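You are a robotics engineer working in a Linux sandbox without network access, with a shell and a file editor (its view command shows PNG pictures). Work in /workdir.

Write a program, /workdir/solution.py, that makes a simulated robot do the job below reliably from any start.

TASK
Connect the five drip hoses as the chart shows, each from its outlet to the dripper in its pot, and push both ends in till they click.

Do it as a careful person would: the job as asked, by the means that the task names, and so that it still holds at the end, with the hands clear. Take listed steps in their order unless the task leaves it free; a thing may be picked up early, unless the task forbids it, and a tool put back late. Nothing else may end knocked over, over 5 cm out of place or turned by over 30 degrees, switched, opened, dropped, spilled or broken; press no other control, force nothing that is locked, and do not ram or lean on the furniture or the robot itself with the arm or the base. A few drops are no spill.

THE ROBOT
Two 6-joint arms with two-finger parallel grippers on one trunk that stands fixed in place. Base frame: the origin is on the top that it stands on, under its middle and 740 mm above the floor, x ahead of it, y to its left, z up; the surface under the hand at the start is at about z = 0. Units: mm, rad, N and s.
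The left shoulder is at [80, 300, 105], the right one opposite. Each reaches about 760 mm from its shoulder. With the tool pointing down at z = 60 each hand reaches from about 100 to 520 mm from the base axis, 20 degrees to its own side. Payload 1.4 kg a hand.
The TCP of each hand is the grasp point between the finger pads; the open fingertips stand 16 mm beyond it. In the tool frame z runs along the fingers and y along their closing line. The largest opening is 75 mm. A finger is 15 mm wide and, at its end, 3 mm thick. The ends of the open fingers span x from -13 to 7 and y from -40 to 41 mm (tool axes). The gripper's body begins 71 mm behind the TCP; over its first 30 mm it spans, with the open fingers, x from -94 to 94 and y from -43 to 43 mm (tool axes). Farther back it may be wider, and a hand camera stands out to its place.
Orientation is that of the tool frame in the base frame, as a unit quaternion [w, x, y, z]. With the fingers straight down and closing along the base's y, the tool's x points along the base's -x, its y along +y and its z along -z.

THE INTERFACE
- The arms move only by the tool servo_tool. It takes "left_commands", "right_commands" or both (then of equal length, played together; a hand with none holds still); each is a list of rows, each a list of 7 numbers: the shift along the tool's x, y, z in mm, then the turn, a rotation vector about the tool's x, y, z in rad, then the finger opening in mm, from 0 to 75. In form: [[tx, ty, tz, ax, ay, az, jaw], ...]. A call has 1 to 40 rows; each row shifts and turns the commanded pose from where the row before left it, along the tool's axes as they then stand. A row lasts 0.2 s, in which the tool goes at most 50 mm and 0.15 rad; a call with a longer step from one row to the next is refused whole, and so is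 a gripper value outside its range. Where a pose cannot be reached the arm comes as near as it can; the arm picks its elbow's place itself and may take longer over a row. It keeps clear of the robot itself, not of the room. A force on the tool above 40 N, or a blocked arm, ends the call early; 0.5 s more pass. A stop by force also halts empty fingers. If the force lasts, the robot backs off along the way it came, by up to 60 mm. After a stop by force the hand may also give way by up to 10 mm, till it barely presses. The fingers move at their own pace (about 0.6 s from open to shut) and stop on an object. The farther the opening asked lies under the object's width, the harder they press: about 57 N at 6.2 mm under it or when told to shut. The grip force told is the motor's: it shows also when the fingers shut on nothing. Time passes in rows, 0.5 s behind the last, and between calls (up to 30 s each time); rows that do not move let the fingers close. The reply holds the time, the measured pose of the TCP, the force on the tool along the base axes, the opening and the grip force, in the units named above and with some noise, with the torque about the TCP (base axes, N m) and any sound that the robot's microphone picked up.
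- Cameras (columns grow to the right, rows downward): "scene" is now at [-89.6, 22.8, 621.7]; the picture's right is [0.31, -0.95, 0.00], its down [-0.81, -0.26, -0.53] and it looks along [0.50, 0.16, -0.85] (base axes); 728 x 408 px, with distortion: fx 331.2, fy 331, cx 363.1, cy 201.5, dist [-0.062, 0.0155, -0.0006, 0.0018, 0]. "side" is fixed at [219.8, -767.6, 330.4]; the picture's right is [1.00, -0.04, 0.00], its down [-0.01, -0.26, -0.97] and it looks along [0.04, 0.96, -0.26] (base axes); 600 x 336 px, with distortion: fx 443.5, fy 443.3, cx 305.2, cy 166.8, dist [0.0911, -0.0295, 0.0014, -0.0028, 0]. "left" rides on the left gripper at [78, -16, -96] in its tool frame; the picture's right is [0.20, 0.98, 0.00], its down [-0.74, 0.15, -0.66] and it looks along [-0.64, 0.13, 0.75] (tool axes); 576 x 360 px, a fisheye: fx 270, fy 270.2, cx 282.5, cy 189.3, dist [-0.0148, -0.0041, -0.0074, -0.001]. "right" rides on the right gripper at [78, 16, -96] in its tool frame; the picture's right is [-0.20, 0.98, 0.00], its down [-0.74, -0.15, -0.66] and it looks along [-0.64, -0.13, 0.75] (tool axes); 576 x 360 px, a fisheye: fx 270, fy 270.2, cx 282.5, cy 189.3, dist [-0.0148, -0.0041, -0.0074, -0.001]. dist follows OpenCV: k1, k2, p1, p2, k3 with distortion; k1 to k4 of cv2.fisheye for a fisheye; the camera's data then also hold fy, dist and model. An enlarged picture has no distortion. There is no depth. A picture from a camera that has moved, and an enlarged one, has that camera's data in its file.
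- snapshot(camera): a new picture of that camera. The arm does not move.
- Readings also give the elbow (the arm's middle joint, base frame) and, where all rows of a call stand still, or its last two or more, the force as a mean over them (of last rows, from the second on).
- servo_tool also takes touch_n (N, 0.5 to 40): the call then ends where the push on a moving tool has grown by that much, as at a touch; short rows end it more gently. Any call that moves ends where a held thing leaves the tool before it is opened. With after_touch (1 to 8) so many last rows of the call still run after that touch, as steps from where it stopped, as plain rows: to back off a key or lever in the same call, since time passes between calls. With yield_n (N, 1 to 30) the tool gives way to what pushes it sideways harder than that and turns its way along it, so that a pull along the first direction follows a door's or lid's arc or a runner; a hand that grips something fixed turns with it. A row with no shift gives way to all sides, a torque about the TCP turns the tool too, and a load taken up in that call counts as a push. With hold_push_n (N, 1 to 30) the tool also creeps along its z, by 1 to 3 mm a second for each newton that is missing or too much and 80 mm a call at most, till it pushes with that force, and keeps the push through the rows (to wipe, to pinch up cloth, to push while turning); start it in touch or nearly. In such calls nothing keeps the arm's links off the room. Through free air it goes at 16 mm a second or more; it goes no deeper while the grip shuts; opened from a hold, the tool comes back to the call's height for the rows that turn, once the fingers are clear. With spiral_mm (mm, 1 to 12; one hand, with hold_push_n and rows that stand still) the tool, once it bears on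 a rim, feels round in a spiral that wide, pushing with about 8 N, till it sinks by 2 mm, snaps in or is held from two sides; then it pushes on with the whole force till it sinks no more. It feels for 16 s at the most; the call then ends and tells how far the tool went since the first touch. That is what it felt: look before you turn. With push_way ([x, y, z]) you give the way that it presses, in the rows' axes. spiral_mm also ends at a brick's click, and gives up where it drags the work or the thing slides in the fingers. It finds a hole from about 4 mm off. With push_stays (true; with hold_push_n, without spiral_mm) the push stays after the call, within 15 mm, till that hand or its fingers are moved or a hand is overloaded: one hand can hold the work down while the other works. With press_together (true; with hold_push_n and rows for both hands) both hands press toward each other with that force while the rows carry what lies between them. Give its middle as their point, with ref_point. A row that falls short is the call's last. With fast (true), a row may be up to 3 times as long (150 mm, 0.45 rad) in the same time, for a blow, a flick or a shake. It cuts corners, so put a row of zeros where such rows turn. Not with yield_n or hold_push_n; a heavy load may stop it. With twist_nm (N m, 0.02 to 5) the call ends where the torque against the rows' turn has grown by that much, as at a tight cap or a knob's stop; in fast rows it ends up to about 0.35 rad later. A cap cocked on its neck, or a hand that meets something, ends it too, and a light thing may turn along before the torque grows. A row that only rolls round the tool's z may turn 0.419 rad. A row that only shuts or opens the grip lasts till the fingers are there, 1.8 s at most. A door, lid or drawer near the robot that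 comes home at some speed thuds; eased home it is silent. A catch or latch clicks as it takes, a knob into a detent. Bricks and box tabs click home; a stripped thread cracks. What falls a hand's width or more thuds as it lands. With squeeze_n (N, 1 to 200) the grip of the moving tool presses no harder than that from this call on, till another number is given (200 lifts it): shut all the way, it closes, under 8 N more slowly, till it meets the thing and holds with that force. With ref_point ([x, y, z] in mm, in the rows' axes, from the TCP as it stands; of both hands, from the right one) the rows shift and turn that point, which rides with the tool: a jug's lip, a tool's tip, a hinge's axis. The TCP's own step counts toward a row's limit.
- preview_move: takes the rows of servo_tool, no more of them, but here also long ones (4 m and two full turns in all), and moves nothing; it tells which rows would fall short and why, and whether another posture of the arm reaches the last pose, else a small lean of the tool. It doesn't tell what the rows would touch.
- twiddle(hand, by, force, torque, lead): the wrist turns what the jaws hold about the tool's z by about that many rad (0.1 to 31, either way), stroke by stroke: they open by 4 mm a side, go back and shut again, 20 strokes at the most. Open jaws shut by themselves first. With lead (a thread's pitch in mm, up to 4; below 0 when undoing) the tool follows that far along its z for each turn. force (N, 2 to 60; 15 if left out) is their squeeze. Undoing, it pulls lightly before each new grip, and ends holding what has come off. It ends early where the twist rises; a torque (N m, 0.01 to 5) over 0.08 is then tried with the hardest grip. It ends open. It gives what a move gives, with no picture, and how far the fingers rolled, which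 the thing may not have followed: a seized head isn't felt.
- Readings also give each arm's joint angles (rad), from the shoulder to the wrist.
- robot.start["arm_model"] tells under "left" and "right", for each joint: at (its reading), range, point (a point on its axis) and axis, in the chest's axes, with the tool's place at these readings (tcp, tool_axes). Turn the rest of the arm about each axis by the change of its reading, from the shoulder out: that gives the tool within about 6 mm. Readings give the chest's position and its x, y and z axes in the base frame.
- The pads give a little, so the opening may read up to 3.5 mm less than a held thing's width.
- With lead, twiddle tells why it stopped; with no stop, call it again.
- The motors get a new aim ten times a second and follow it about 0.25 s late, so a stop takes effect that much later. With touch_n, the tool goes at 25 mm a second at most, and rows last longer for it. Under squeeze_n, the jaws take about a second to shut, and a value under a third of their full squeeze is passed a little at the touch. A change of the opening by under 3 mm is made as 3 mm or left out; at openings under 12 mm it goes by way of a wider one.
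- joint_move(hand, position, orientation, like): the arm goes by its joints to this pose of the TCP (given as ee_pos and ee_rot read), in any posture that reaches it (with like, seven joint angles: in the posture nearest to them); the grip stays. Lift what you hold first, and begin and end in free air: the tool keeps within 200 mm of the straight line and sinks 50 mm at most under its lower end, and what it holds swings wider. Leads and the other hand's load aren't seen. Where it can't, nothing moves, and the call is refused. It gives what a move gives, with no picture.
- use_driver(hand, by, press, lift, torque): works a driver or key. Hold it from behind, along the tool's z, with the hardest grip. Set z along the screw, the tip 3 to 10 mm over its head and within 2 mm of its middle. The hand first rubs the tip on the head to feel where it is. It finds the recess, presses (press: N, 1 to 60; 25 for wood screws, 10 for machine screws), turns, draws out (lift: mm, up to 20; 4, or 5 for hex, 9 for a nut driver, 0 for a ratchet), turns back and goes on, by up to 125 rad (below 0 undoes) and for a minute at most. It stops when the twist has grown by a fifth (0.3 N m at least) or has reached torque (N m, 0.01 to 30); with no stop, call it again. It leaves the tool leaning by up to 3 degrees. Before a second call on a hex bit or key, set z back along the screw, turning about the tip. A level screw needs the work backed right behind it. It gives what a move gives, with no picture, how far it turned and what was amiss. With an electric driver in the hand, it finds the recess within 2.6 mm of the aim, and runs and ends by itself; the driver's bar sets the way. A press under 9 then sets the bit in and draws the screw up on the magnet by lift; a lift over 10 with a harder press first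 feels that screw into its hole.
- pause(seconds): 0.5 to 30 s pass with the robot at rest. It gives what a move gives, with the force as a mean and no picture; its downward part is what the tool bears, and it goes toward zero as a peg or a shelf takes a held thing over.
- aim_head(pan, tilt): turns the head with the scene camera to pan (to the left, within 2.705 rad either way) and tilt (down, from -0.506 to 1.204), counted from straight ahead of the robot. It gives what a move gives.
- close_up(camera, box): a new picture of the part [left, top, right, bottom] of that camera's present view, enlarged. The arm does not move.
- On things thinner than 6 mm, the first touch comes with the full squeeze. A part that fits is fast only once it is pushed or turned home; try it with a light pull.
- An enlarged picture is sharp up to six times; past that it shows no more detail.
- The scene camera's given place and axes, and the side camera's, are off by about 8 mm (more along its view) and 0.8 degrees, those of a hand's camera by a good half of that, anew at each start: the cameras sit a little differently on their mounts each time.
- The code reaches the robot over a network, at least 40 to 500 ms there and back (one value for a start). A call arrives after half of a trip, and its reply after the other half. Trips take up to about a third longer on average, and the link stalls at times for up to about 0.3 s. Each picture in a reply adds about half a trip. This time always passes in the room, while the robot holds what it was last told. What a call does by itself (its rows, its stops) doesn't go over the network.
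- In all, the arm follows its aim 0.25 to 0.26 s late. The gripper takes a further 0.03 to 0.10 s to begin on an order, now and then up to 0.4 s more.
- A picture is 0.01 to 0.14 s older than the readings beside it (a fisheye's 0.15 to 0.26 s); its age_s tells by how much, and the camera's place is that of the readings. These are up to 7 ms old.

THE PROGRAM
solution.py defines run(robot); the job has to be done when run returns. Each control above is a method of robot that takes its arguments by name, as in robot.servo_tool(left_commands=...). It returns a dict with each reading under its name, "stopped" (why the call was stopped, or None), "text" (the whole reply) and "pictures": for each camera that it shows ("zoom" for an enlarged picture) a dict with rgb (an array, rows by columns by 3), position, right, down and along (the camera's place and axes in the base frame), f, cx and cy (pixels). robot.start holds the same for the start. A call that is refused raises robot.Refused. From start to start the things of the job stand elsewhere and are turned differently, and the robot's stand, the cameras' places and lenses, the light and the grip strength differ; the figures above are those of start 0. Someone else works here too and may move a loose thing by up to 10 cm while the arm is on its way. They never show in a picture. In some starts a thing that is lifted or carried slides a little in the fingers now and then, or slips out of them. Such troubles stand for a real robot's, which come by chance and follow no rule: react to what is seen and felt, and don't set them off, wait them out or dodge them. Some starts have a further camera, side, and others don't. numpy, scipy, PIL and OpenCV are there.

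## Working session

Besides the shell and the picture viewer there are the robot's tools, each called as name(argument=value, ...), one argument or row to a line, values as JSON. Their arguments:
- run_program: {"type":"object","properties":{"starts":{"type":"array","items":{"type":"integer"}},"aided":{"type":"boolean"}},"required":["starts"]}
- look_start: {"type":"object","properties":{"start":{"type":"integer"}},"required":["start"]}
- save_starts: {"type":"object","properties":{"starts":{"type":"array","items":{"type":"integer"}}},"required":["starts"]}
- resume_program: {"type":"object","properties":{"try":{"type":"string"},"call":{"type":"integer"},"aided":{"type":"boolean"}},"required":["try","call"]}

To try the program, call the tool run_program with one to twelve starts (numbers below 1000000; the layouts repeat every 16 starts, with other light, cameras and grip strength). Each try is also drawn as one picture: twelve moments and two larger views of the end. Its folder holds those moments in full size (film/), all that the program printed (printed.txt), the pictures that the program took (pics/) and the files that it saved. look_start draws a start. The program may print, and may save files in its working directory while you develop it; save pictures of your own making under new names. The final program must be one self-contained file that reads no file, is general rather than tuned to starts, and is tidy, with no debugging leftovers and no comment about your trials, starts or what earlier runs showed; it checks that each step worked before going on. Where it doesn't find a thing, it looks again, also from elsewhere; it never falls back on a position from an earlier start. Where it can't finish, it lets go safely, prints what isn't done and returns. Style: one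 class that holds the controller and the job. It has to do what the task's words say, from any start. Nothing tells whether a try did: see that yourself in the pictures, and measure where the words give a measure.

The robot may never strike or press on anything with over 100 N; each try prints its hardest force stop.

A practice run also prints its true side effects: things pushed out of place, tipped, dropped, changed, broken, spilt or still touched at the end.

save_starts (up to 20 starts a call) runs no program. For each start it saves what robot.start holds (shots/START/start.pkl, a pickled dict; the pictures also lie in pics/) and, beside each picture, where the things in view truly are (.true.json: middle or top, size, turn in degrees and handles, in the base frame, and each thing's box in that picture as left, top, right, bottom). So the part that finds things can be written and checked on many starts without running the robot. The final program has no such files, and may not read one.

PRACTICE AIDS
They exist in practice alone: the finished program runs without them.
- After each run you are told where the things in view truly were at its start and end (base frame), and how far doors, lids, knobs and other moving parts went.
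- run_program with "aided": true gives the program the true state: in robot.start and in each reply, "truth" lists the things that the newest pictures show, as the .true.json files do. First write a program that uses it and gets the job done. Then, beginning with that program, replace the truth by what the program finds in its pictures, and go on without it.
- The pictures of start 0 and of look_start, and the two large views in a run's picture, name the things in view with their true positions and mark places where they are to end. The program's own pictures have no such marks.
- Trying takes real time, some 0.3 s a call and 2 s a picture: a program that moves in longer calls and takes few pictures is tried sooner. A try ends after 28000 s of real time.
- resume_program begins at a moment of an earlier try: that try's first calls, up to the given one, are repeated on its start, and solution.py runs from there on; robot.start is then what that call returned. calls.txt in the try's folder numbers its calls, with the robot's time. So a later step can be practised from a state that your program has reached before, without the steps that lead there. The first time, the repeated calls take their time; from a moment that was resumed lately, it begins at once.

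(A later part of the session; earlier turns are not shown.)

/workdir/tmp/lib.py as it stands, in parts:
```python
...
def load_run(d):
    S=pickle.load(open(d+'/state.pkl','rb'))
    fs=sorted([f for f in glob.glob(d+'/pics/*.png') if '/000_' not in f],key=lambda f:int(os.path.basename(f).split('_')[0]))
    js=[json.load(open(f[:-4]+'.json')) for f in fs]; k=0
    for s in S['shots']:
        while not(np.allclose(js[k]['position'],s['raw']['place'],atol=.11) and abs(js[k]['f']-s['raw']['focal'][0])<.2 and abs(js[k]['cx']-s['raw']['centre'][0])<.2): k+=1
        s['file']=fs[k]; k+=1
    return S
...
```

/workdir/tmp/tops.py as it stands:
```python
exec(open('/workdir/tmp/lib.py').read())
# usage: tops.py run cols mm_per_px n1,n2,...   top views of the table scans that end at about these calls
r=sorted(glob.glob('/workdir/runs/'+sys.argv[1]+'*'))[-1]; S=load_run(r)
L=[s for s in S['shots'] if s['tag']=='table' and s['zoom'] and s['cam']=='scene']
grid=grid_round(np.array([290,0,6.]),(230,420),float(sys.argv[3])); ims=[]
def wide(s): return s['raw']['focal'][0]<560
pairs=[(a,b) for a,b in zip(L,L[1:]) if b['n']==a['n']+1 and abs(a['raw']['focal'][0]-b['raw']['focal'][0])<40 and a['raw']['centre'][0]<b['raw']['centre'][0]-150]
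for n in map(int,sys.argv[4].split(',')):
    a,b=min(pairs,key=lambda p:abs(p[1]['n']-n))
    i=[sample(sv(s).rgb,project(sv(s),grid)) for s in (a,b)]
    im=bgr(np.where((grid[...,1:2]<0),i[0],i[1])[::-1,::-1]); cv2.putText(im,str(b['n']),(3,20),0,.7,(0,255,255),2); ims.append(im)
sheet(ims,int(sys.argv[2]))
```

run_program(
  starts=[386,402,418,434,401,400],
)

```text
start 386: the program ran to its end; ended at 1093 s after 687 calls; force stops 0; side effects: none; picture: runs/070_start386/film.png
truly, at the start (base frame, mm): green drip hose middle [273.0, -61.0, 3.0]; green hose connector middle [276.0, 165.0, 6.0], turned -173.0 degrees; green hose connector middle [289.0, -287.0, 6.0], turned -174.0 degrees; black drip hose middle [292.0, 36.0, 3.0]; black hose connector middle [256.0, 257.0, 6.0], turned -177.0 degrees; black hose connector middle [328.0, -186.0, 6.0], turned -172.0 degrees; white drip hose middle [229.0, -59.0, 3.0]; white hose connector middle [200.0, 164.0, 6.0], turned -174.0 degrees; white hose connector middle [248.0, -283.0, 6.0], turned -172.0 degrees; brown drip hose middle [232.0, 95.0, 4.0]; brown hose connector middle [252.0, 320.0, 6.0], turned 174.0 degrees; brown hose connector middle [201.0, -128.0, 6.0], turned 177.0 degrees; grey drip hose middle [120.0, 84.0, 3.0]; grey hose connector middle [183.0, 301.0, 6.0], turned 163.0 degrees; grey hose connector middle [57.0, -134.0, 6.0], turned 163.0 degrees; red orchid pot middle [387.0, 339.0, 74.0], turned -90.0 degrees
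truly, at the end (base frame, mm): green drip hose middle [359.0, 149.0, 73.0]; green hose connector middle [393.0, 73.0, 108.0], turned 169.0 degrees; green hose connector middle [339.0, 152.0, 53.0], turned -171.0 degrees; black drip hose middle [354.0, 190.0, 90.0]; black hose connector middle [368.0, 338.0, 107.0], turned -143.0 degrees; black hose connector middle [336.0, 102.0, 53.0], turned 144.0 degrees; white drip hose middle [426.0, -53.0, 141.0]; white hose connector middle [333.0, 52.0, 54.0], turned -10.0 degrees; white hose connector middle [396.0, -178.0, 107.0], turned -171.0 degrees; brown drip hose middle [428.0, 119.0, 123.0]; brown hose connector middle [407.0, 209.0, 108.0], turned -10.0 degrees; brown hose connector middle [330.0, 2.0, 53.0], turned -170.0 degrees; grey drip hose middle [421.0, -98.0, 118.0]; grey hose connector middle [382.0, -56.0, 107.0], turned -31.0 degrees; grey hose connector middle [328.0, -48.0, 53.0], turned 168.0 degrees; red orchid pot middle [387.0, 339.0, 74.0], turned -90.0 degrees
The black hose: there is no room to take it.
The grey hose: the left arm does not get there.
The green hose: something lies against it.

start 402: the program ran to its end; ended at 1168 s after 726 calls; force stops 0; side effects: none; picture: runs/070_start402/film.png
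truly, at the start (base frame, mm): green drip hose middle [273.0, -61.0, 3.0]; green hose connector middle [276.0, 165.0, 6.0], turned -173.0 degrees; green hose connector middle [289.0, -287.0, 6.0], turned -174.0 degrees; black drip hose middle [292.0, 36.0, 3.0]; black hose connector middle [256.0, 257.0, 6.0], turned -177.0 degrees; black hose connector middle [328.0, -186.0, 6.0], turned -172.0 degrees; white drip hose middle [229.0, -59.0, 3.0]; white hose connector middle [200.0, 164.0, 6.0], turned -174.0 degrees; white hose connector middle [248.0, -283.0, 6.0], turned -172.0 degrees; brown drip hose middle [232.0, 95.0, 4.0]; brown hose connector middle [252.0, 320.0, 6.0], turned 174.0 degrees; brown hose connector middle [201.0, -128.0, 6.0], turned 177.0 degrees; grey drip hose middle [120.0, 84.0, 3.0]; grey hose connector middle [183.0, 301.0, 6.0], turned 163.0 degrees; grey hose connector middle [57.0, -134.0, 6.0], turned 163.0 degrees; red orchid pot middle [387.0, 339.0, 74.0], turned -90.0 degrees
truly, at the end (base frame, mm): green drip hose middle [435.0, 128.0, 134.0]; green hose connector middle [331.0, 169.0, 53.0], turned -44.0 degrees; green hose connector middle [391.0, 74.0, 109.0], turned 173.0 degrees; black drip hose middle [352.0, 191.0, 83.0]; black hose connector middle [367.0, 338.0, 107.0], turned -144.0 degrees; black hose connector middle [330.0, 119.0, 53.0], turned 144.0 degrees; white drip hose middle [422.0, -44.0, 138.0]; white hose connector middle [328.0, 69.0, 53.0], turned -10.0 degrees; white hose connector middle [397.0, -178.0, 107.0], turned -170.0 degrees; brown drip hose middle [430.0, 123.0, 121.0]; brown hose connector middle [408.0, 208.0, 107.0], turned -9.0 degrees; brown hose connector middle [327.0, 19.0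, 54.0], turned -170.0 degrees; grey drip hose middle [360.0, -31.0, 87.0]; grey hose connector middle [384.0, -57.0, 107.0], turned -125.0 degrees; grey hose connector middle [326.0, -31.0, 53.0], turned -169.0 degrees; red orchid pot middle [387.0, 339.0, 74.0], turned -90.0 degrees

start 418: the program ran to its end; ended at 1315 s after 825 calls; force stops 0; side effects: dl manifold tipped; dl pot purple tipped; dl manifold was pushed out of place; picture: runs/070_start418/film.png
truly, at the start (base frame, mm): green drip hose middle [273.0, -61.0, 3.0]; green hose connector middle [276.0, 165.0, 6.0], turned -173.0 degrees; green hose connector middle [289.0, -287.0, 6.0], turned -174.0 degrees; black drip hose middle [292.0, 36.0, 3.0]; black hose connector middle [256.0, 257.0, 6.0], turned -177.0 degrees; black hose connector middle [328.0, -186.0, 6.0], turned -172.0 degrees; white drip hose middle [229.0, -59.0, 3.0]; white hose connector middle [200.0, 164.0, 6.0], turned -174.0 degrees; white hose connector middle [248.0, -283.0, 6.0], turned -172.0 degrees; brown drip hose middle [232.0, 95.0, 4.0]; brown hose connector middle [252.0, 320.0, 6.0], turned 174.0 degrees; brown hose connector middle [201.0, -128.0, 6.0], turned 177.0 degrees; grey drip hose middle [120.0, 84.0, 3.0]; grey hose connector middle [183.0, 301.0, 6.0], turned 163.0 degrees; grey hose connector middle [57.0, -134.0, 6.0], turned 163.0 degrees; red orchid pot middle [388.0, 339.0, 74.0], turned -90.0 degrees
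truly, at the end (base frame, mm): green drip hose middle [346.0, 94.0, 82.0]; green hose connector middle [237.0, 161.0, 11.0], turned -116.0 degrees; green hose connector middle [393.0, 73.0, 107.0], turned 168.0 degrees; black drip hose middle [274.0, 218.0, 69.0]; black hose connector middle [368.0, 339.0, 107.0], turned -11.0 degrees; black hose connector middle [234.0, 112.0, 12.0], turned 55.0 degrees; white drip hose middle [212.0, -1.0, 39.0]; white hose connector middle [272.0, -103.0, 29.0], turned 32.0 degrees; white hose connector middle [231.0, 62.0, 11.0], turned -30.0 degrees; brown drip hose middle [275.0, 134.0, 94.0]; brown hose connector middle [406.0, 208.0, 107.0], turned -9.0 degrees; brown hose connector middle [228.0, 12.0, 12.0], turned -32.0 degrees; grey drip hose middle [275.0, -30.0, 57.0]; grey hose connector middle [385.0, -57.0, 107.0], turned -79.0 degrees; grey hose connector middle [225.0, -38.0, 12.0], turned -32.0 degrees; red orchid pot middle [388.0, 339.0, 74.0], turned -90.0 degrees
The black hose: there is no room to take it.
The grey hose: the left arm does not get there.

start 434: the program ran to its end; ended at 1832 s after 974 calls; force stops 0; side effects: none; picture: runs/070_start434/film.png
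truly, at the start (base frame, mm): green drip hose middle [273.0, -61.0, 3.0]; green hose connector middle [276.0, 165.0, 6.0], turned -173.0 degrees; green hose connector middle [289.0, -287.0, 6.0], turned -174.0 degrees; black drip hose middle [292.0, 36.0, 3.0]; black hose connector middle [256.0, 257.0, 6.0], turned -177.0 degrees; black hose connector middle [328.0, -186.0, 6.0], turned -172.0 degrees; white drip hose middle [229.0, -59.0, 3.0]; white hose connector middle [200.0, 164.0, 6.0], turned -174.0 degrees; white hose connector middle [248.0, -283.0, 6.0], turned -172.0 degrees; brown drip hose middle [232.0, 95.0, 4.0]; brown hose connector middle [252.0, 320.0, 6.0], turned 174.0 degrees; brown hose connector middle [201.0, -128.0, 6.0], turned 177.0 degrees; grey drip hose middle [120.0, 84.0, 3.0]; grey hose connector middle [183.0, 301.0, 6.0], turned 163.0 degrees; grey hose connector middle [57.0, -134.0, 6.0], turned 163.0 degrees; red orchid pot middle [387.0, 339.0, 74.0], turned -90.0 degrees
truly, at the end (base frame, mm): green drip hose middle [319.0, 84.0, 96.0]; green hose connector middle [393.0, 73.0, 107.0], turned -167.0 degrees; green hose connector middle [328.0, 187.0, 53.0], turned -131.0 degrees; black drip hose middle [314.0, 161.0, 58.0]; black hose connector middle [315.0, 139.0, 53.0], turned 75.0 degrees; black hose connector middle [338.0, 85.0, 7.0], turned 10.0 degrees; white drip hose middle [357.0, -57.0, 73.0]; white hose connector middle [303.0, 91.0, 53.0], turned -10.0 degrees; white hose connector middle [397.0, -178.0, 107.0], turned -171.0 degrees; brown drip hose middle [418.0, 118.0, 113.0]; brown hose connector middle [407.0, 208.0, 107.0], turned -8.0 degrees; brown hose connector middle [290.0, 42.0, 53.0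], turned 175.0 degrees; grey drip hose middle [194.0, 188.0, 4.0]; grey hose connector middle [221.0, 313.0, 6.0], turned -149.0 degrees; grey hose connector middle [118.0, 67.0, 6.0], turned 16.0 degrees; red orchid pot middle [387.0, 339.0, 74.0], turned -90.0 degrees
The black hose: it was not taken cleanly.
The black hose: it was missed in outlet 2.
The black hose: it was missed in outlet 2.
The green hose: it was not taken cleanly.
^^^^^^^^^^^^^^^^^^^^^^^^^^^^^^^^^^^^^^^
  File "solution.py", line 1924, in say
    if a[0]=='==' and (s.nfail>=getattr(s,'maxfail',7) or s.nstep>26): raise KeyError('dev abort')
                                                                       ^^^^^^^^^^^^^^^^^^^^^^^^^^^
KeyError: 'dev abort'

start 401: the program ran to its end; ended at 974 s after 623 calls; force stops 0; side effects: none; picture: runs/070_start401/film.png
truly, at the start (base frame, mm): green drip hose middle [296.0, -71.0, 3.0]; green hose connector middle [284.0, 155.0, 6.0], turned -178.0 degrees; green hose connector middle [307.0, -297.0, 6.0], turned -178.0 degrees; black drip hose middle [379.0, -10.0, 6.0]; black hose connector middle [405.0, 208.0, 6.0], turned 175.0 degrees; black hose connector middle [369.0, -221.0, 7.0], turned -39.0 degrees; white drip hose middle [263.0, 47.0, 3.0]; white hose connector middle [232.0, 271.0, 6.0], turned -173.0 degrees; white hose connector middle [283.0, -179.0, 6.0], turned 178.0 degrees; brown drip hose middle [343.0, -79.0, 3.0]; brown hose connector middle [323.0, 146.0, 6.0], turned -178.0 degrees; brown hose connector middle [363.0, -305.0, 6.0], turned 176.0 degrees; grey drip hose middle [199.0, -7.0, 3.0]; grey hose connector middle [140.0, 211.0, 6.0], turned -165.0 degrees; grey hose connector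 middle [258.0, -226.0, 6.0], turned -165.0 degrees; red orchid pot middle [489.0, 232.0, 74.0], turned -72.0 degrees
truly, at the end (base frame, mm): green drip hose middle [519.0, -12.0, 140.0]; green hose connector middle [433.0, 84.0, 53.0], turned -11.0 degrees; green hose connector middle [493.0, -28.0, 107.0], turned -169.0 degrees; black drip hose middle [437.0, 90.0, 80.0]; black hose connector middle [471.0, 226.0, 107.0], turned -11.0 degrees; black hose connector middle [431.0, 34.0, 53.0], turned -147.0 degrees; white drip hose middle [516.0, -139.0, 137.0]; white hose connector middle [429.0, -16.0, 54.0], turned -11.0 degrees; white hose connector middle [489.0, -279.0, 107.0], turned -170.0 degrees; brown drip hose middle [514.0, 55.0, 111.0]; brown hose connector middle [503.0, 99.0, 108.0], turned -11.0 degrees; brown hose connector middle [427.0, -66.0, 53.0], turned -169.0 degrees; grey drip hose middle [505.0, -183.0, 110.0]; grey hose connector middle [425.0, -116.0, 53.0], turned -12.0 degrees; grey hose connector middle [496.0, -150.0, 107.0], turned -170.0 degrees

start 400: the program ran to its end; ended at 1146 s after 671 calls; force stops 0; side effects: none; picture: runs/070_start400/film.png
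truly, at the start (base frame, mm): green drip hose middle [222.0, 130.0, 3.0]; green hose connector middle [216.0, 356.0, 6.0], turned -179.0 degrees; green hose connector middle [226.0, -96.0, 6.0], turned -172.0 degrees; black drip hose middle [290.0, 157.0, 3.0]; black hose connector middle [266.0, 382.0, 6.0], turned -175.0 degrees; black hose connector middle [313.0, -69.0, 6.0], turned -175.0 degrees; white drip hose middle [122.0, 111.0, 3.0]; white hose connector middle [154.0, 335.0, 6.0], turned 171.0 degrees; white hose connector middle [90.0, -114.0, 6.0], turned 172.0 degrees; brown drip hose middle [288.0, 37.0, 3.0]; brown hose connector middle [268.0, 263.0, 6.0], turned -175.0 degrees; brown hose connector middle [308.0, -188.0, 6.0], turned -175.0 degrees; grey drip hose middle [196.0, 32.0, 3.0]; grey hose connector middle [122.0, 246.0, 6.0], turned -89.0 degrees; grey hose connector middle [262.0, -184.0, 6.0], turned -164.0 degrees; red orchid pot middle [406.0, 342.0, 74.0], turned -89.0 degrees
truly, at the end (base frame, mm): green drip hose middle [430.0, 88.0, 99.0]; green hose connector middle [381.0, 179.0, 53.0], turned -9.0 degrees; green hose connector middle [455.0, 86.0, 107.0], turned 170.0 degrees; black drip hose middle [457.0, 238.0, 126.0]; black hose connector middle [379.0, 130.0, 53.0], turned -10.0 degrees; black hose connector middle [387.0, 342.0, 107.0], turned 171.0 degrees; white drip hose middle [428.0, -67.0, 146.0]; white hose connector middle [377.0, 79.0, 53.0], turned 35.0 degrees; white hose connector middle [394.0, -174.0, 107.0], turned 146.0 degrees; brown drip hose middle [459.0, 152.0, 108.0]; brown hose connector middle [447.0, 200.0, 107.0], turned -10.0 degrees; brown hose connector middle [375.0, 30.0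, 53.0], turned -169.0 degrees; grey drip hose middle [461.0, 15.0, 112.0]; grey hose connector middle [373.0, -20.0, 53.0], turned 170.0 degrees; grey hose connector middle [447.0, -50.0, 107.0], turned -145.0 degrees; red orchid pot middle [407.0, 343.0, 74.0], turned -89.0 degrees
The brown hose: something lies against it.
```

```bash
cd /workdir; for s in 418 434; do echo "## $s"; grep -E '==|FAIL|NOTE|!!|digits' runs/070_start$s/log.txt | grep -v 'snap$' | sed 's/servo_tool stopped in//; s/; the commanded.*//' | awk '!/digits/ || $0!~/\[ *-?[0-3]\.[0-9]? +-?[0-3]\.[0-9]? +0\. *\]/' | cut -c1-150; done
```

```text
## 418
[60 110] NOTE snag black [311.3 -60.8   6. ]
[60 110] == green left MOVE [267.6  99.3   6. ] 5.0 [130.   -5.5   6. ] 47
[85 153] NOTE snag black [311.3 -60.8   6. ]
[85 153] == black right MOVE [ 314.  -120.3    6. ] 5.0 [ 235.  -185.5    6. ] 59
[105 184] FAIL The black hose there is no room to take it
[115 203] digits [  3.9 -12.1   0. ]
[117 203] NOTE snag black [ 313.6 -110.3    6. ]
[117 203] == black right MOVE [ 316.3 -133.2    6. ] 5.0 [ 250.  -200.5    6. ] 55
[162 273] digits [  0.6 -11.3   0. ]
[164 273] == green left MOVE [221.5  73.3   6. ] 12.0 [155.   99.5   6. ] 107
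[187 314] == green left PLUG outlet 1 [150.7 103.2   6. ] 0
[229 380] == green right MOVE [ 266. -197.    6.] 12.0 [140.    9.5   6. ] -142
[253 418] == green left PLUG the blue pot [145.    8.8   6. ] -10
[295 486] == brown left MOVE [202.3   9.4   6. ] 5.0 [145.  129.5   6. ] -77
[323 528] == black right PLUG outlet 2 [ 234.7 -245.5    6. ] 10
[365 593] == black left PLUG the red pot [256.7 201.5   6. ] -10
[403 660] == brown left MOVE [255.3 335.2   6. ] 12.0 [215.  354.5   6. ] 84
[426 696] == brown right MOVE [172.4 -29.2   6. ] 12.0 [245.  -35.5   6. ] -38
[453 738] == brown right PLUG outlet 4 [241.  -38.8   6. ] 10
[489 799] == brown left PLUG the yellow pot [204.  350.8   6. ] -10
[534 880] == white right PLUG outlet 3 [ 210.3 -179.1    6. ] 10
[573 944] == white left MOVE [197.3 239.2   6. ] 12.0 [ 110.  -110.5    6. ] -166
[598 987] == white right PLUG the purple pot [ 111.  -104.5    6. ] 10
[633 1045] digits False
[635 1045] == grey left MOVE [162.2 239.    6. ] 5.0 [175.  114.5   6. ] 89
[638 1054] FAIL The grey hose the left arm does not get there
[644 1064] digits False
[646 1064] == grey right MOVE [101.3  39.2   6. ] 5.0 [ 280.  -230.5    6. ] 148
[671 1107] digits False
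[673 1107] == grey right PLUG outlet 5 [ 134.6 -119.5    6. ] 10
[708 1166] digits False
[710 1166] == grey left MOVE [266.8 -12.3   6. ] 12.0 [110.  114.5   6. ] 144
[720 1186] NOTE stray [-0.  -0.  -0.  -0.1  0.1 -0. ] 37.412922486232155
[721 1187] NOTE resync [-0.  -0.  -0.  -0.1  0.1 -0. ] 36.67764133432803
[733 1203] digits False
[743 1203] == grey left MOVE [118.7 109.5   6. ] 12.0 [110.  -65.5   6. ] -174
[769 1248] digits False
[780 1248] == grey right PLUG the orange pot [102.7 -60.5   6. ] 10
## 434
[60 119] NOTE snag black [281.1  59.2   6. ]
[60 119] == brown right PLUG outlet 4 [ 200.  -124.8    6. ] 10
[102 200] NOTE snag black [281.6  57.8   6. ]
[103 200] == brown left PLUG the yellow pot [248.  320.5   6. ] -10
[138 266] NOTE snag black [312.6 -76.5   6. ]
[138 266] == green left MOVE [268.   99.5   6. ] 5.0 [250.  -20.5   6. ] 84
[161 306] NOTE snag black [312.6 -76.5   6. ]
[161 306] == black right MOVE [ 318.3 -130.4    6. ] 5.0 [ 235.  -200.5    6. ] 58
[186 347] NOTE pinch 0.9 52.2
[188 352] NOTE pinch 0.4 54.8
[190 356] NOTE pinch 0.4 57.7
[192 360] FAIL The black hose it was not taken cleanly
[203 381] digits [  5.1 -12.6   0. ]
[205 381] NOTE snag black [286.5  47.5   6. ]
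[205 381] == green right MOVE [ 291.2 -288.     6. ] 12.0 [ 245.  -365.5    6. ] -92
[228 420] NOTE snag black [311.3 -84.4   6. ]
[228 420] == black right MOVE [ 316.6 -132.4    6. ] 5.0 [ 220.  -185.5    6. ] 48
[257 469] NOTE stray [-0.   0.  -0.  -0.1 -0.  -0. ] 15.857615787839588
[277 499] NOTE snag black [321.3 -80.5   6. ]
[277 499] == black left PLUG outlet 2 [ 201.2 -199.7    6. ] -10
[307 555] FAIL The black hose it was missed in outlet 2
[313 565] digits [-30.8  31.3   0. ]
[315 565] == black right PLUG outlet 2 None 10
[320 580] FAIL The black hose it was missed in outlet 2
[328 592] == green right MOVE [242.7  63.3   6. ] 12.0 [125.  -65.5   6. ] 134
[338 613] FAIL The green hose it was not taken cleanly
[346 624] == black right MOVE [260.6 163.5   6. ] 12.0 [ 185.  -320.5    6. ] -99
[370 674] == grey left MOVE [109.3  49.7   6. ] 5.0 [160.  159.5   6. ] -109
[394 716] == grey left MOVE [173.5 365.7   6. ] 12.0 [260.  339.5   6. ] 65
[417 758] == grey left MOVE [249.  351.5   6. ] 12.0 [275.  294.5   6. ] 60
[440 799] == green left MOVE [207.2 -31.1   6. ] 5.0 [ 160.  -140.5    6. ] 66
[463 840] == green right PLUG outlet 1 [ 243.3 -366.2    6. ] 50
[486 878] !!  row 24 (right hand): the arm was blocked
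[518 957] == black right MOVE [204.  -72.5   6. ] 5.0 [ 280.  -230.5    6. ] 86
[564 1050] == white left PLUG outlet 3 [197.3 166.2   6. ] -10
[610 1134] == white right PLUG the purple pot [ 240. -199.    6.] 10
[647 1202] == green left MOVE [320.7 -80.5   6. ] 12.0 [155.   99.5   6. ] -129
[670 1245] == green left PLUG the blue pot [154.7 108.1   6. ] -30
[705 1310] == black right PLUG outlet 2 [ 180.5 -233.3    6. ] 30
[782 1437] digits False
[798 1483] == grey left MOVE [270.3 305.8   6. ] 12.0 [260.  264.5   6. ] 61
[819 1523] digits [ 0.2 -4.   0. ]
[821 1523] == grey left MOVE [249.  265.5   6. ] 12.0 [260.  339.5   6. ] 66
[844 1564] digits False
[848 1564] digits False
[864 1611] == grey left MOVE [ 90.  115.5   6. ] 5.0 [205.  159.5   6. ] -148
[889 1658] digits False
[891 1658] == grey left MOVE [111.   30.5   6. ] 12.0 [125.   69.5   6. ] -138
[912 1698] digits False
[916 1698] digits False
[932 1745] == grey left MOVE [254.7 344.5   6. ] 12.0 [230.  309.5   6. ] 65
[954 1785] digits False
[958 1785] digits False
[974 1832] == grey right MOVE [117.3  68.2   6. ] 12.0 [110.  114.5   6. ] -141
    self.say('==', step.hose.colour, step.arm.name, *(('PLUG', step.socket.name, step.thing and step.thing.middle, round(step.heading / DEG)) if hasat
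    if a[0]=='==' and (s.nfail>=getattr(s,'maxfail',7) or s.nstep>26): raise KeyError('dev abort')
```

View /workdir/runs/070_start418/film.png

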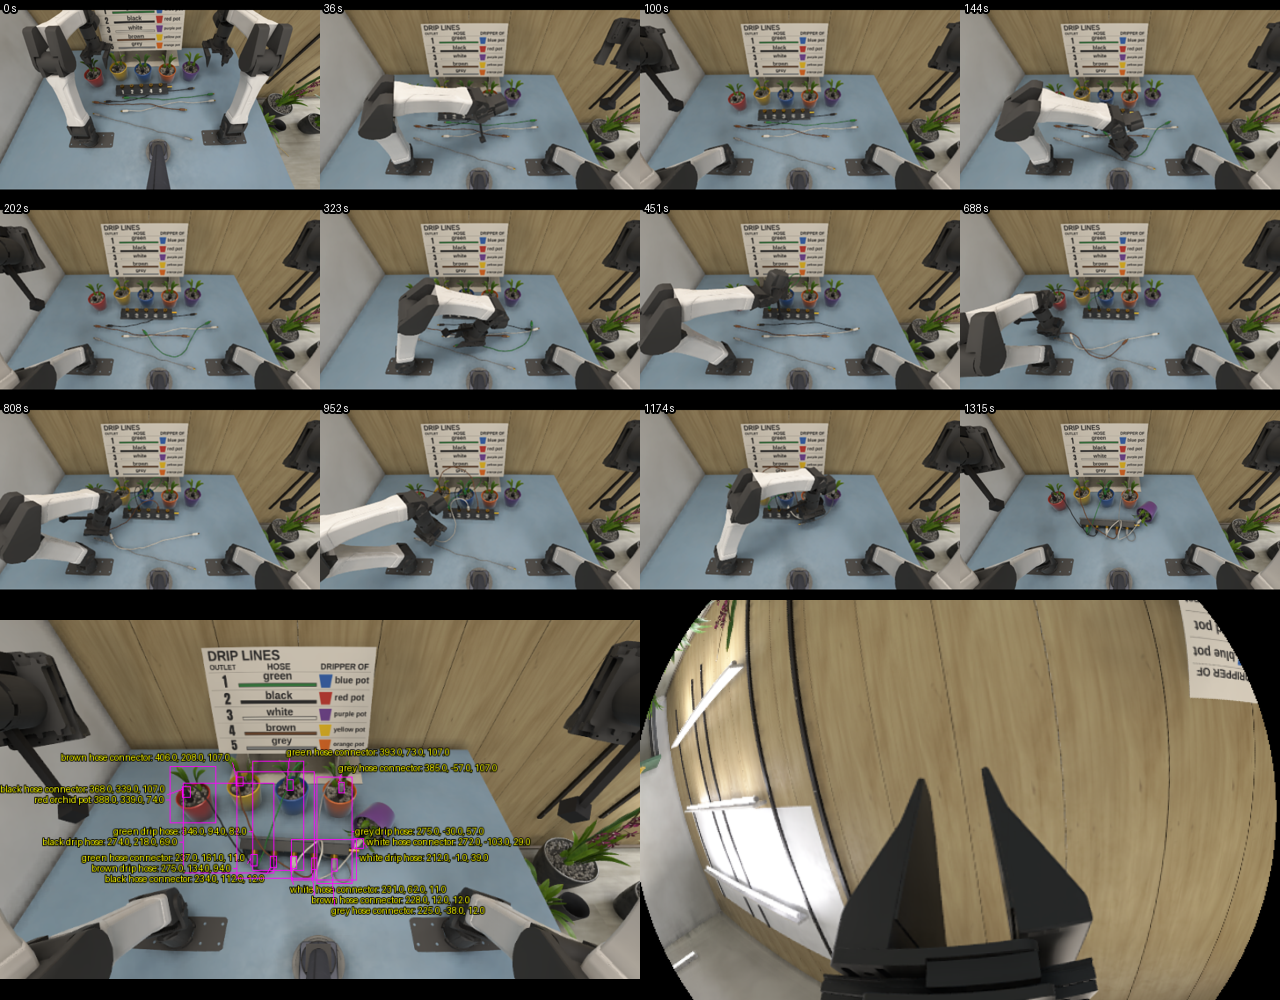

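```bash
cd /workdir; awk '/^\[780 /,0' runs/070_start418/log.txt | cut -c1-150 | grep -v '^\[[0-9 ]*\] \(green\|black\|white\|brown\) [-0-9]'; tail -n 18 runs/070_start418/calls.txt | tr '\n' ';'; python3 - <<'E'
exec(open('/workdir/tmp/lib.py').read())
S=load_run('/workdir/runs/070_start418')
print([(s['n'],s['cam'][0],s['tag'][:3]) for s in S['shots'] if s['n']>630 and s['cam']=='scene'])
print(S['strays'][-14:])
E
python3 tmp/tops.py 070_start418 2 0.9 635,710,743,780
```

```text
[780 1248] == grey right PLUG the orange pot [102.7 -60.5   6. ] 10
[782 1260] seen [-2.5 -1.3  0. ] -0.1 0.94 clutter 0.0
[788 1267] down off [-1.3 -2.3 -2.8] w 24.2 F [-1.0, -1.1, 3.0]
[789 1269] shut 58.2 off [-1.6 -2.3 -2.7] w 11.3 F [-0.4, -0.8, 1.6]
[791 1270] pin 0 [-2.7  0.4 -1.4] [-0.5 -0.1  1. ] 0.56
[794 1277] pin 0 [ 0.1 -0.1  0. ] [0. 0. 0.] 0.67
[794 1277] socket [ 4.4 -1.6 -4.6] 0.62
[796 1279] pin 0 [-0.  -0.2 -0. ] [ 0.5  0.1 -0.9] 0.53
[796 1279] socket [ 0.4 -0.   0.5] 0.60
[801 1284] lowered off [-0.5 -0.3 -1.6] w 11.0 F [-3.8, -3.4, 0.6]
[803 1291] worked off [-0.7 -0.2 -4.8] w 11.0 F [1.1, 0.8, -0.1]
[805 1295] pivoted off [-5.  -3.7 -2.3] w 26.0 F [-4.1, -3.1, -2.8]
[806 1295] tilt 
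[808 1299] push 16 1 0  off [-2.8 -0.6 -3.2] w 10.8 F [1.1, 1.5, 15.8]
[809 1299] !! servo_tool None snap
[809 1302] push 28 2 0  off [-3.4 -1.9 -8.4] w 10.8 F [-1.1, 0.5, 14.1]
[815 1312] ring outlet 1 0.01
[816 1312] ring the blue pot 0.07
[817 1312] ring outlet 2 0.01
[818 1312] ring the red pot 0.23
[819 1312] ring outlet 3 0.00
[820 1312] ring the purple pot 0.02
[821 1312] ring outlet 4 0.06
[822 1312] ring the yellow pot 0.39
[823 1312] ring outlet 5 -0.01
[824 1312] ring the orange pot 0.20
808 1299.2 s servo_tool;809 1301.5 s servo_tool;810 1303.0 s servo_tool;811 1304.5 s servo_tool;812 1307.1 s servo_tool;813 1310.7 s servo_tool;814 1311.6 s joint_move;815 1311.9 s close_up;816 1312.2 s close_up;817 1312.5 s close_up;818 1312.8 s close_up;819 1313.2 s close_up;820 1313.5 s close_up;821 1313.8 s close_up;822 1314.2 s close_up;823 1314.5 s close_up;824 1314.8 s close_up;825 1315.2 s close_up;[(632, 's', 'tab'), (633, 's', 'tab'), (634, 's', 'tab'), (635, 's', 'tab'), (643, 's', 'tab'), (644, 's', 'tab'), (645, 's', 'tab'), (646, 's', 'tab'), (670, 's', 'tab'), (671, 's', 'tab'), (672, 's', 'tab'), (673, 's', 'tab'), (707, 's', 'tab'), (708, 's', 'tab'), (709, 's', 'tab'), (710, 's', 'tab'), (732, 's', 'tab'), (733, 's', 'tab'), (734, 's', 'tab'), (735, 's', 'tab'), (736, 's', 'tab'), (737, 's', 'tab'), (738, 's', 'tab'), (739, 's', 'tab'), (740, 's', 'tab'), (741, 's', 'tab'), (742, 's', 'tab'), (743, 's', 'tab'), (768, 's', 'tab'), (769, 's', 'tab'), (770, 's', 'tab'), (771, 's', 'tab'), (772, 's', 'tab'), (773, 's', 'tab'), (774, 's', 'tab'), (775, 's', 'tab'), (776, 's', 'tab'), (777, 's', 'tab'), (778, 's', 'tab'), (779, 's', 'tab'), (780, 's', 'tab'), (815, 's', 'che'), (816, 's', 'che'), (817, 's', 'che'), (818, 's', 'che'), (819, 's', 'che'), (820, 's', 'che'),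 (821, 's', 'che'), (822, 's', 'che'), (823, 's', 'che'), (824, 's', 'che'), (825, 's', 'end')]
[np.float64(2.1), np.float64(2.2), np.float64(3.1), np.float64(1.7), np.float64(0.2), np.float64(3.5), np.float64(37.4), np.float64(2.6), np.float64(1.7), np.float64(2.8), np.float64(1.7), np.float64(3.7), np.float64(6.2), np.float64(2.8)]
```

View /workdir/tmp/a.png

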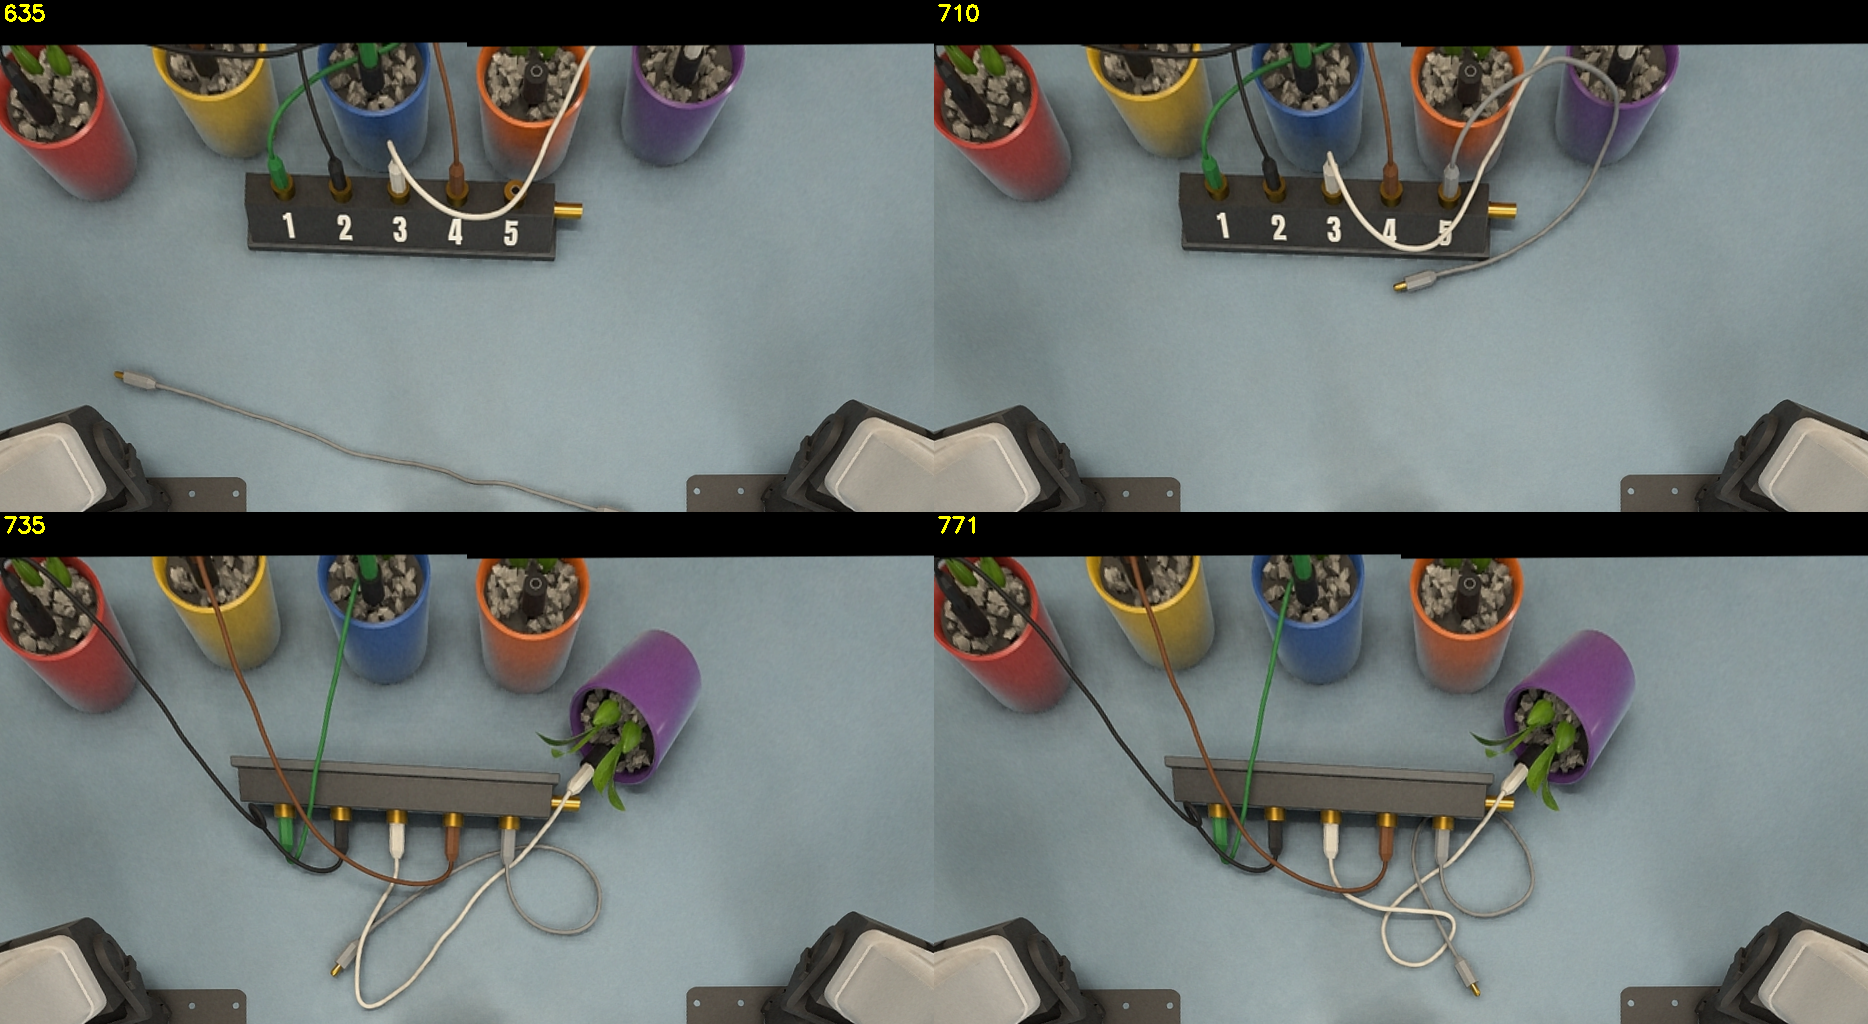

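```bash
cd /workdir; awk '/^\[710 /,/^\[733 /' runs/070_start418/log.txt | cut -c1-150 | grep -v '^\[[0-9 ]*\] \(green\|black\|white\|brown\) [-0-9]'; sed -n 711,732p runs/070_start418/calls.txt | tr '\n' ';'; ls runs/070_start418/pics | grep '^7[01]' | grep png | tr '\n' ' '; ls runs/070_start418/film; python3 - <<'E'
import cv2,numpy as np,glob
d='/workdir/runs/070_start418/'
a=cv2.imread(sorted(glob.glob(d+'pics/71[23]_left.png'))[0])[::-1,::-1]
b=cv2.imread(sorted(glob.glob(d+'film/*'))[10])
print(sorted(glob.glob(d+'film/*'))[10],b.shape)
a=cv2.resize(a,None,fx=1.6,fy=1.6); h,w=b.shape[:2]
b=cv2.resize(b[int(h*.15):int(h*.8),int(w*.3):int(w*.75)],(720,576),interpolation=cv2.INTER_CUBIC)
cv2.imwrite('/workdir/tmp/a.png',np.hstack([a,b]))
E
```

```text
[710 1166] grey 0 [(266, -12, 109, 0.94, 0)]
[710 1166] == grey left MOVE [266.8 -12.3   6. ] 12.0 [110.  114.5   6. ] 144
[712 1174] seen [1.2 0.7 0. ] -1.7 0.91 clutter 18.0
[717 1179] down off [ 0.   1.5 -7.8] w 24.2 F [-1.2, 1.6, 0.6]
[718 1181] shut 57.9 off [ 0.1  1.6 -7.8] w 10.8 F [-0.8, 0.5, 0.9]
[720 1186] NOTE stray [-0.  -0.  -0.  -0.1  0.1 -0. ] 37.412922486232155
[721 1187] NOTE resync [-0.  -0.  -0.  -0.1  0.1 -0. ] 36.67764133432803
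[733 1203] digits False
711 1173.8 s servo_tool;712 1174.0 s snapshot;713 1174.3 s preview_move;714 1175.6 s servo_tool;715 1176.5 s servo_tool;716 1177.4 s servo_tool;717 1179.1 s servo_tool;718 1181.1 s servo_tool;719 1182.6 s servo_tool;720 1186.3 s servo_tool;721 1187.2 s joint_move;722 1188.2 s joint_move;723 1189.9 s servo_tool;724 1190.8 s servo_tool;725 1192.5 s servo_tool;726 1194.0 s servo_tool;727 1195.0 s servo_tool;728 1196.3 s servo_tool;729 1197.8 s servo_tool;730 1202.0 s servo_tool;731 1203.0 s joint_move;732 1203.2 s close_up;700_zoom.png 702_right.png 00_0s.png
01_36s.png
02_100s.png
03_144s.png
04_202s.png
05_323s.png
06_451s.png
07_688s.png
08_808s.png
09_952s.png
10_1174s.png
11_1315s.pngTraceback (most recent call last):
  File "<stdin>", line 3, in <module>
IndexError: list index out of range
```

View /workdir/tmp/a.png

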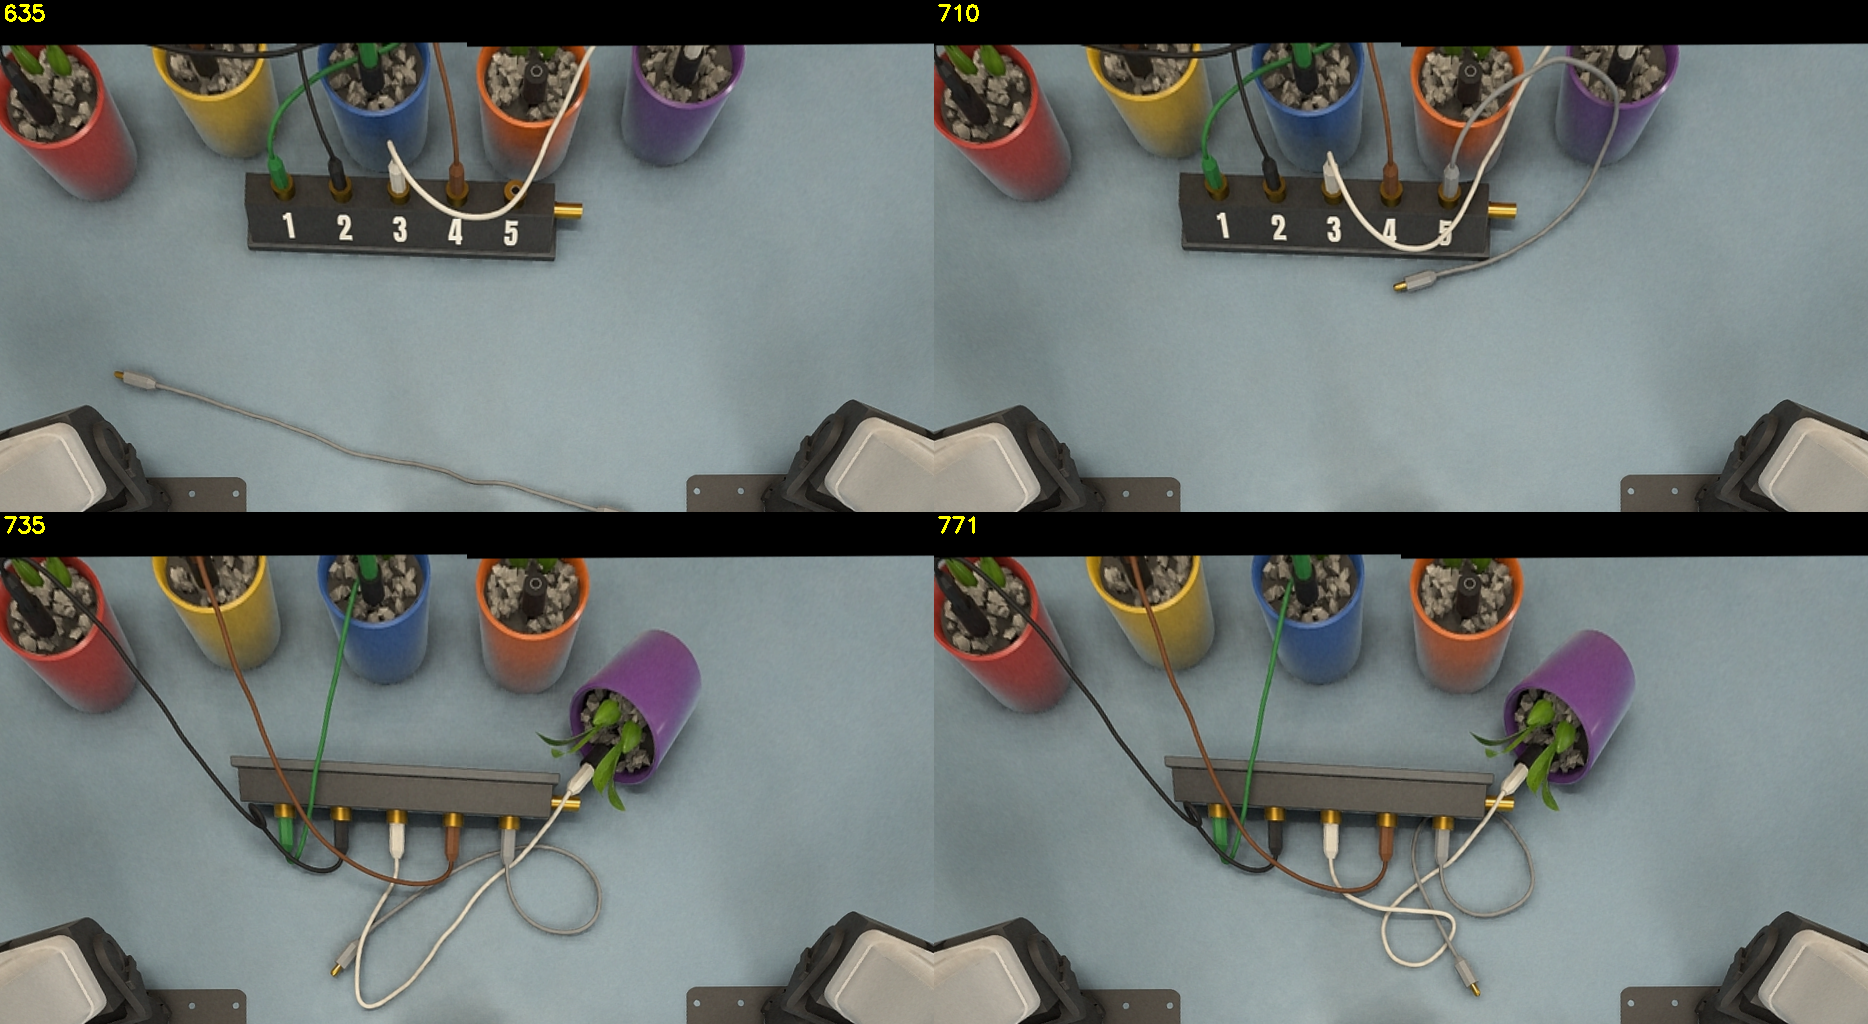

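```bash
cd /workdir; python3 - <<'E'
exec(open('/workdir/tmp/lib.py').read())
d='/workdir/runs/070_start418/'
S=load_run(d[:-1])
s=[s for s in S['shots'] if s['n']==712][0]
a=cv2.imread(s['file'])[::-1,::-1]
b=cv2.imread(d+'film/10_1174s.png')
a=cv2.resize(a,None,fx=1.4,fy=1.4); h,w=b.shape[:2]
b=cv2.resize(b[int(h*.15):int(h*.8),int(w*.3):int(w*.75)],(630,504),interpolation=cv2.INTER_CUBIC)
cv2.imwrite('/workdir/tmp/a.png',np.hstack([a,b]))
print(s['tool'])
E
```

```text
(array([269.78, -10.9 ,  62.52]), array([[-0.32,  0.95,  0.  ],
       [ 0.95,  0.32, -0.  ],
       [-0.  ,  0.  , -1.  ]]))
```

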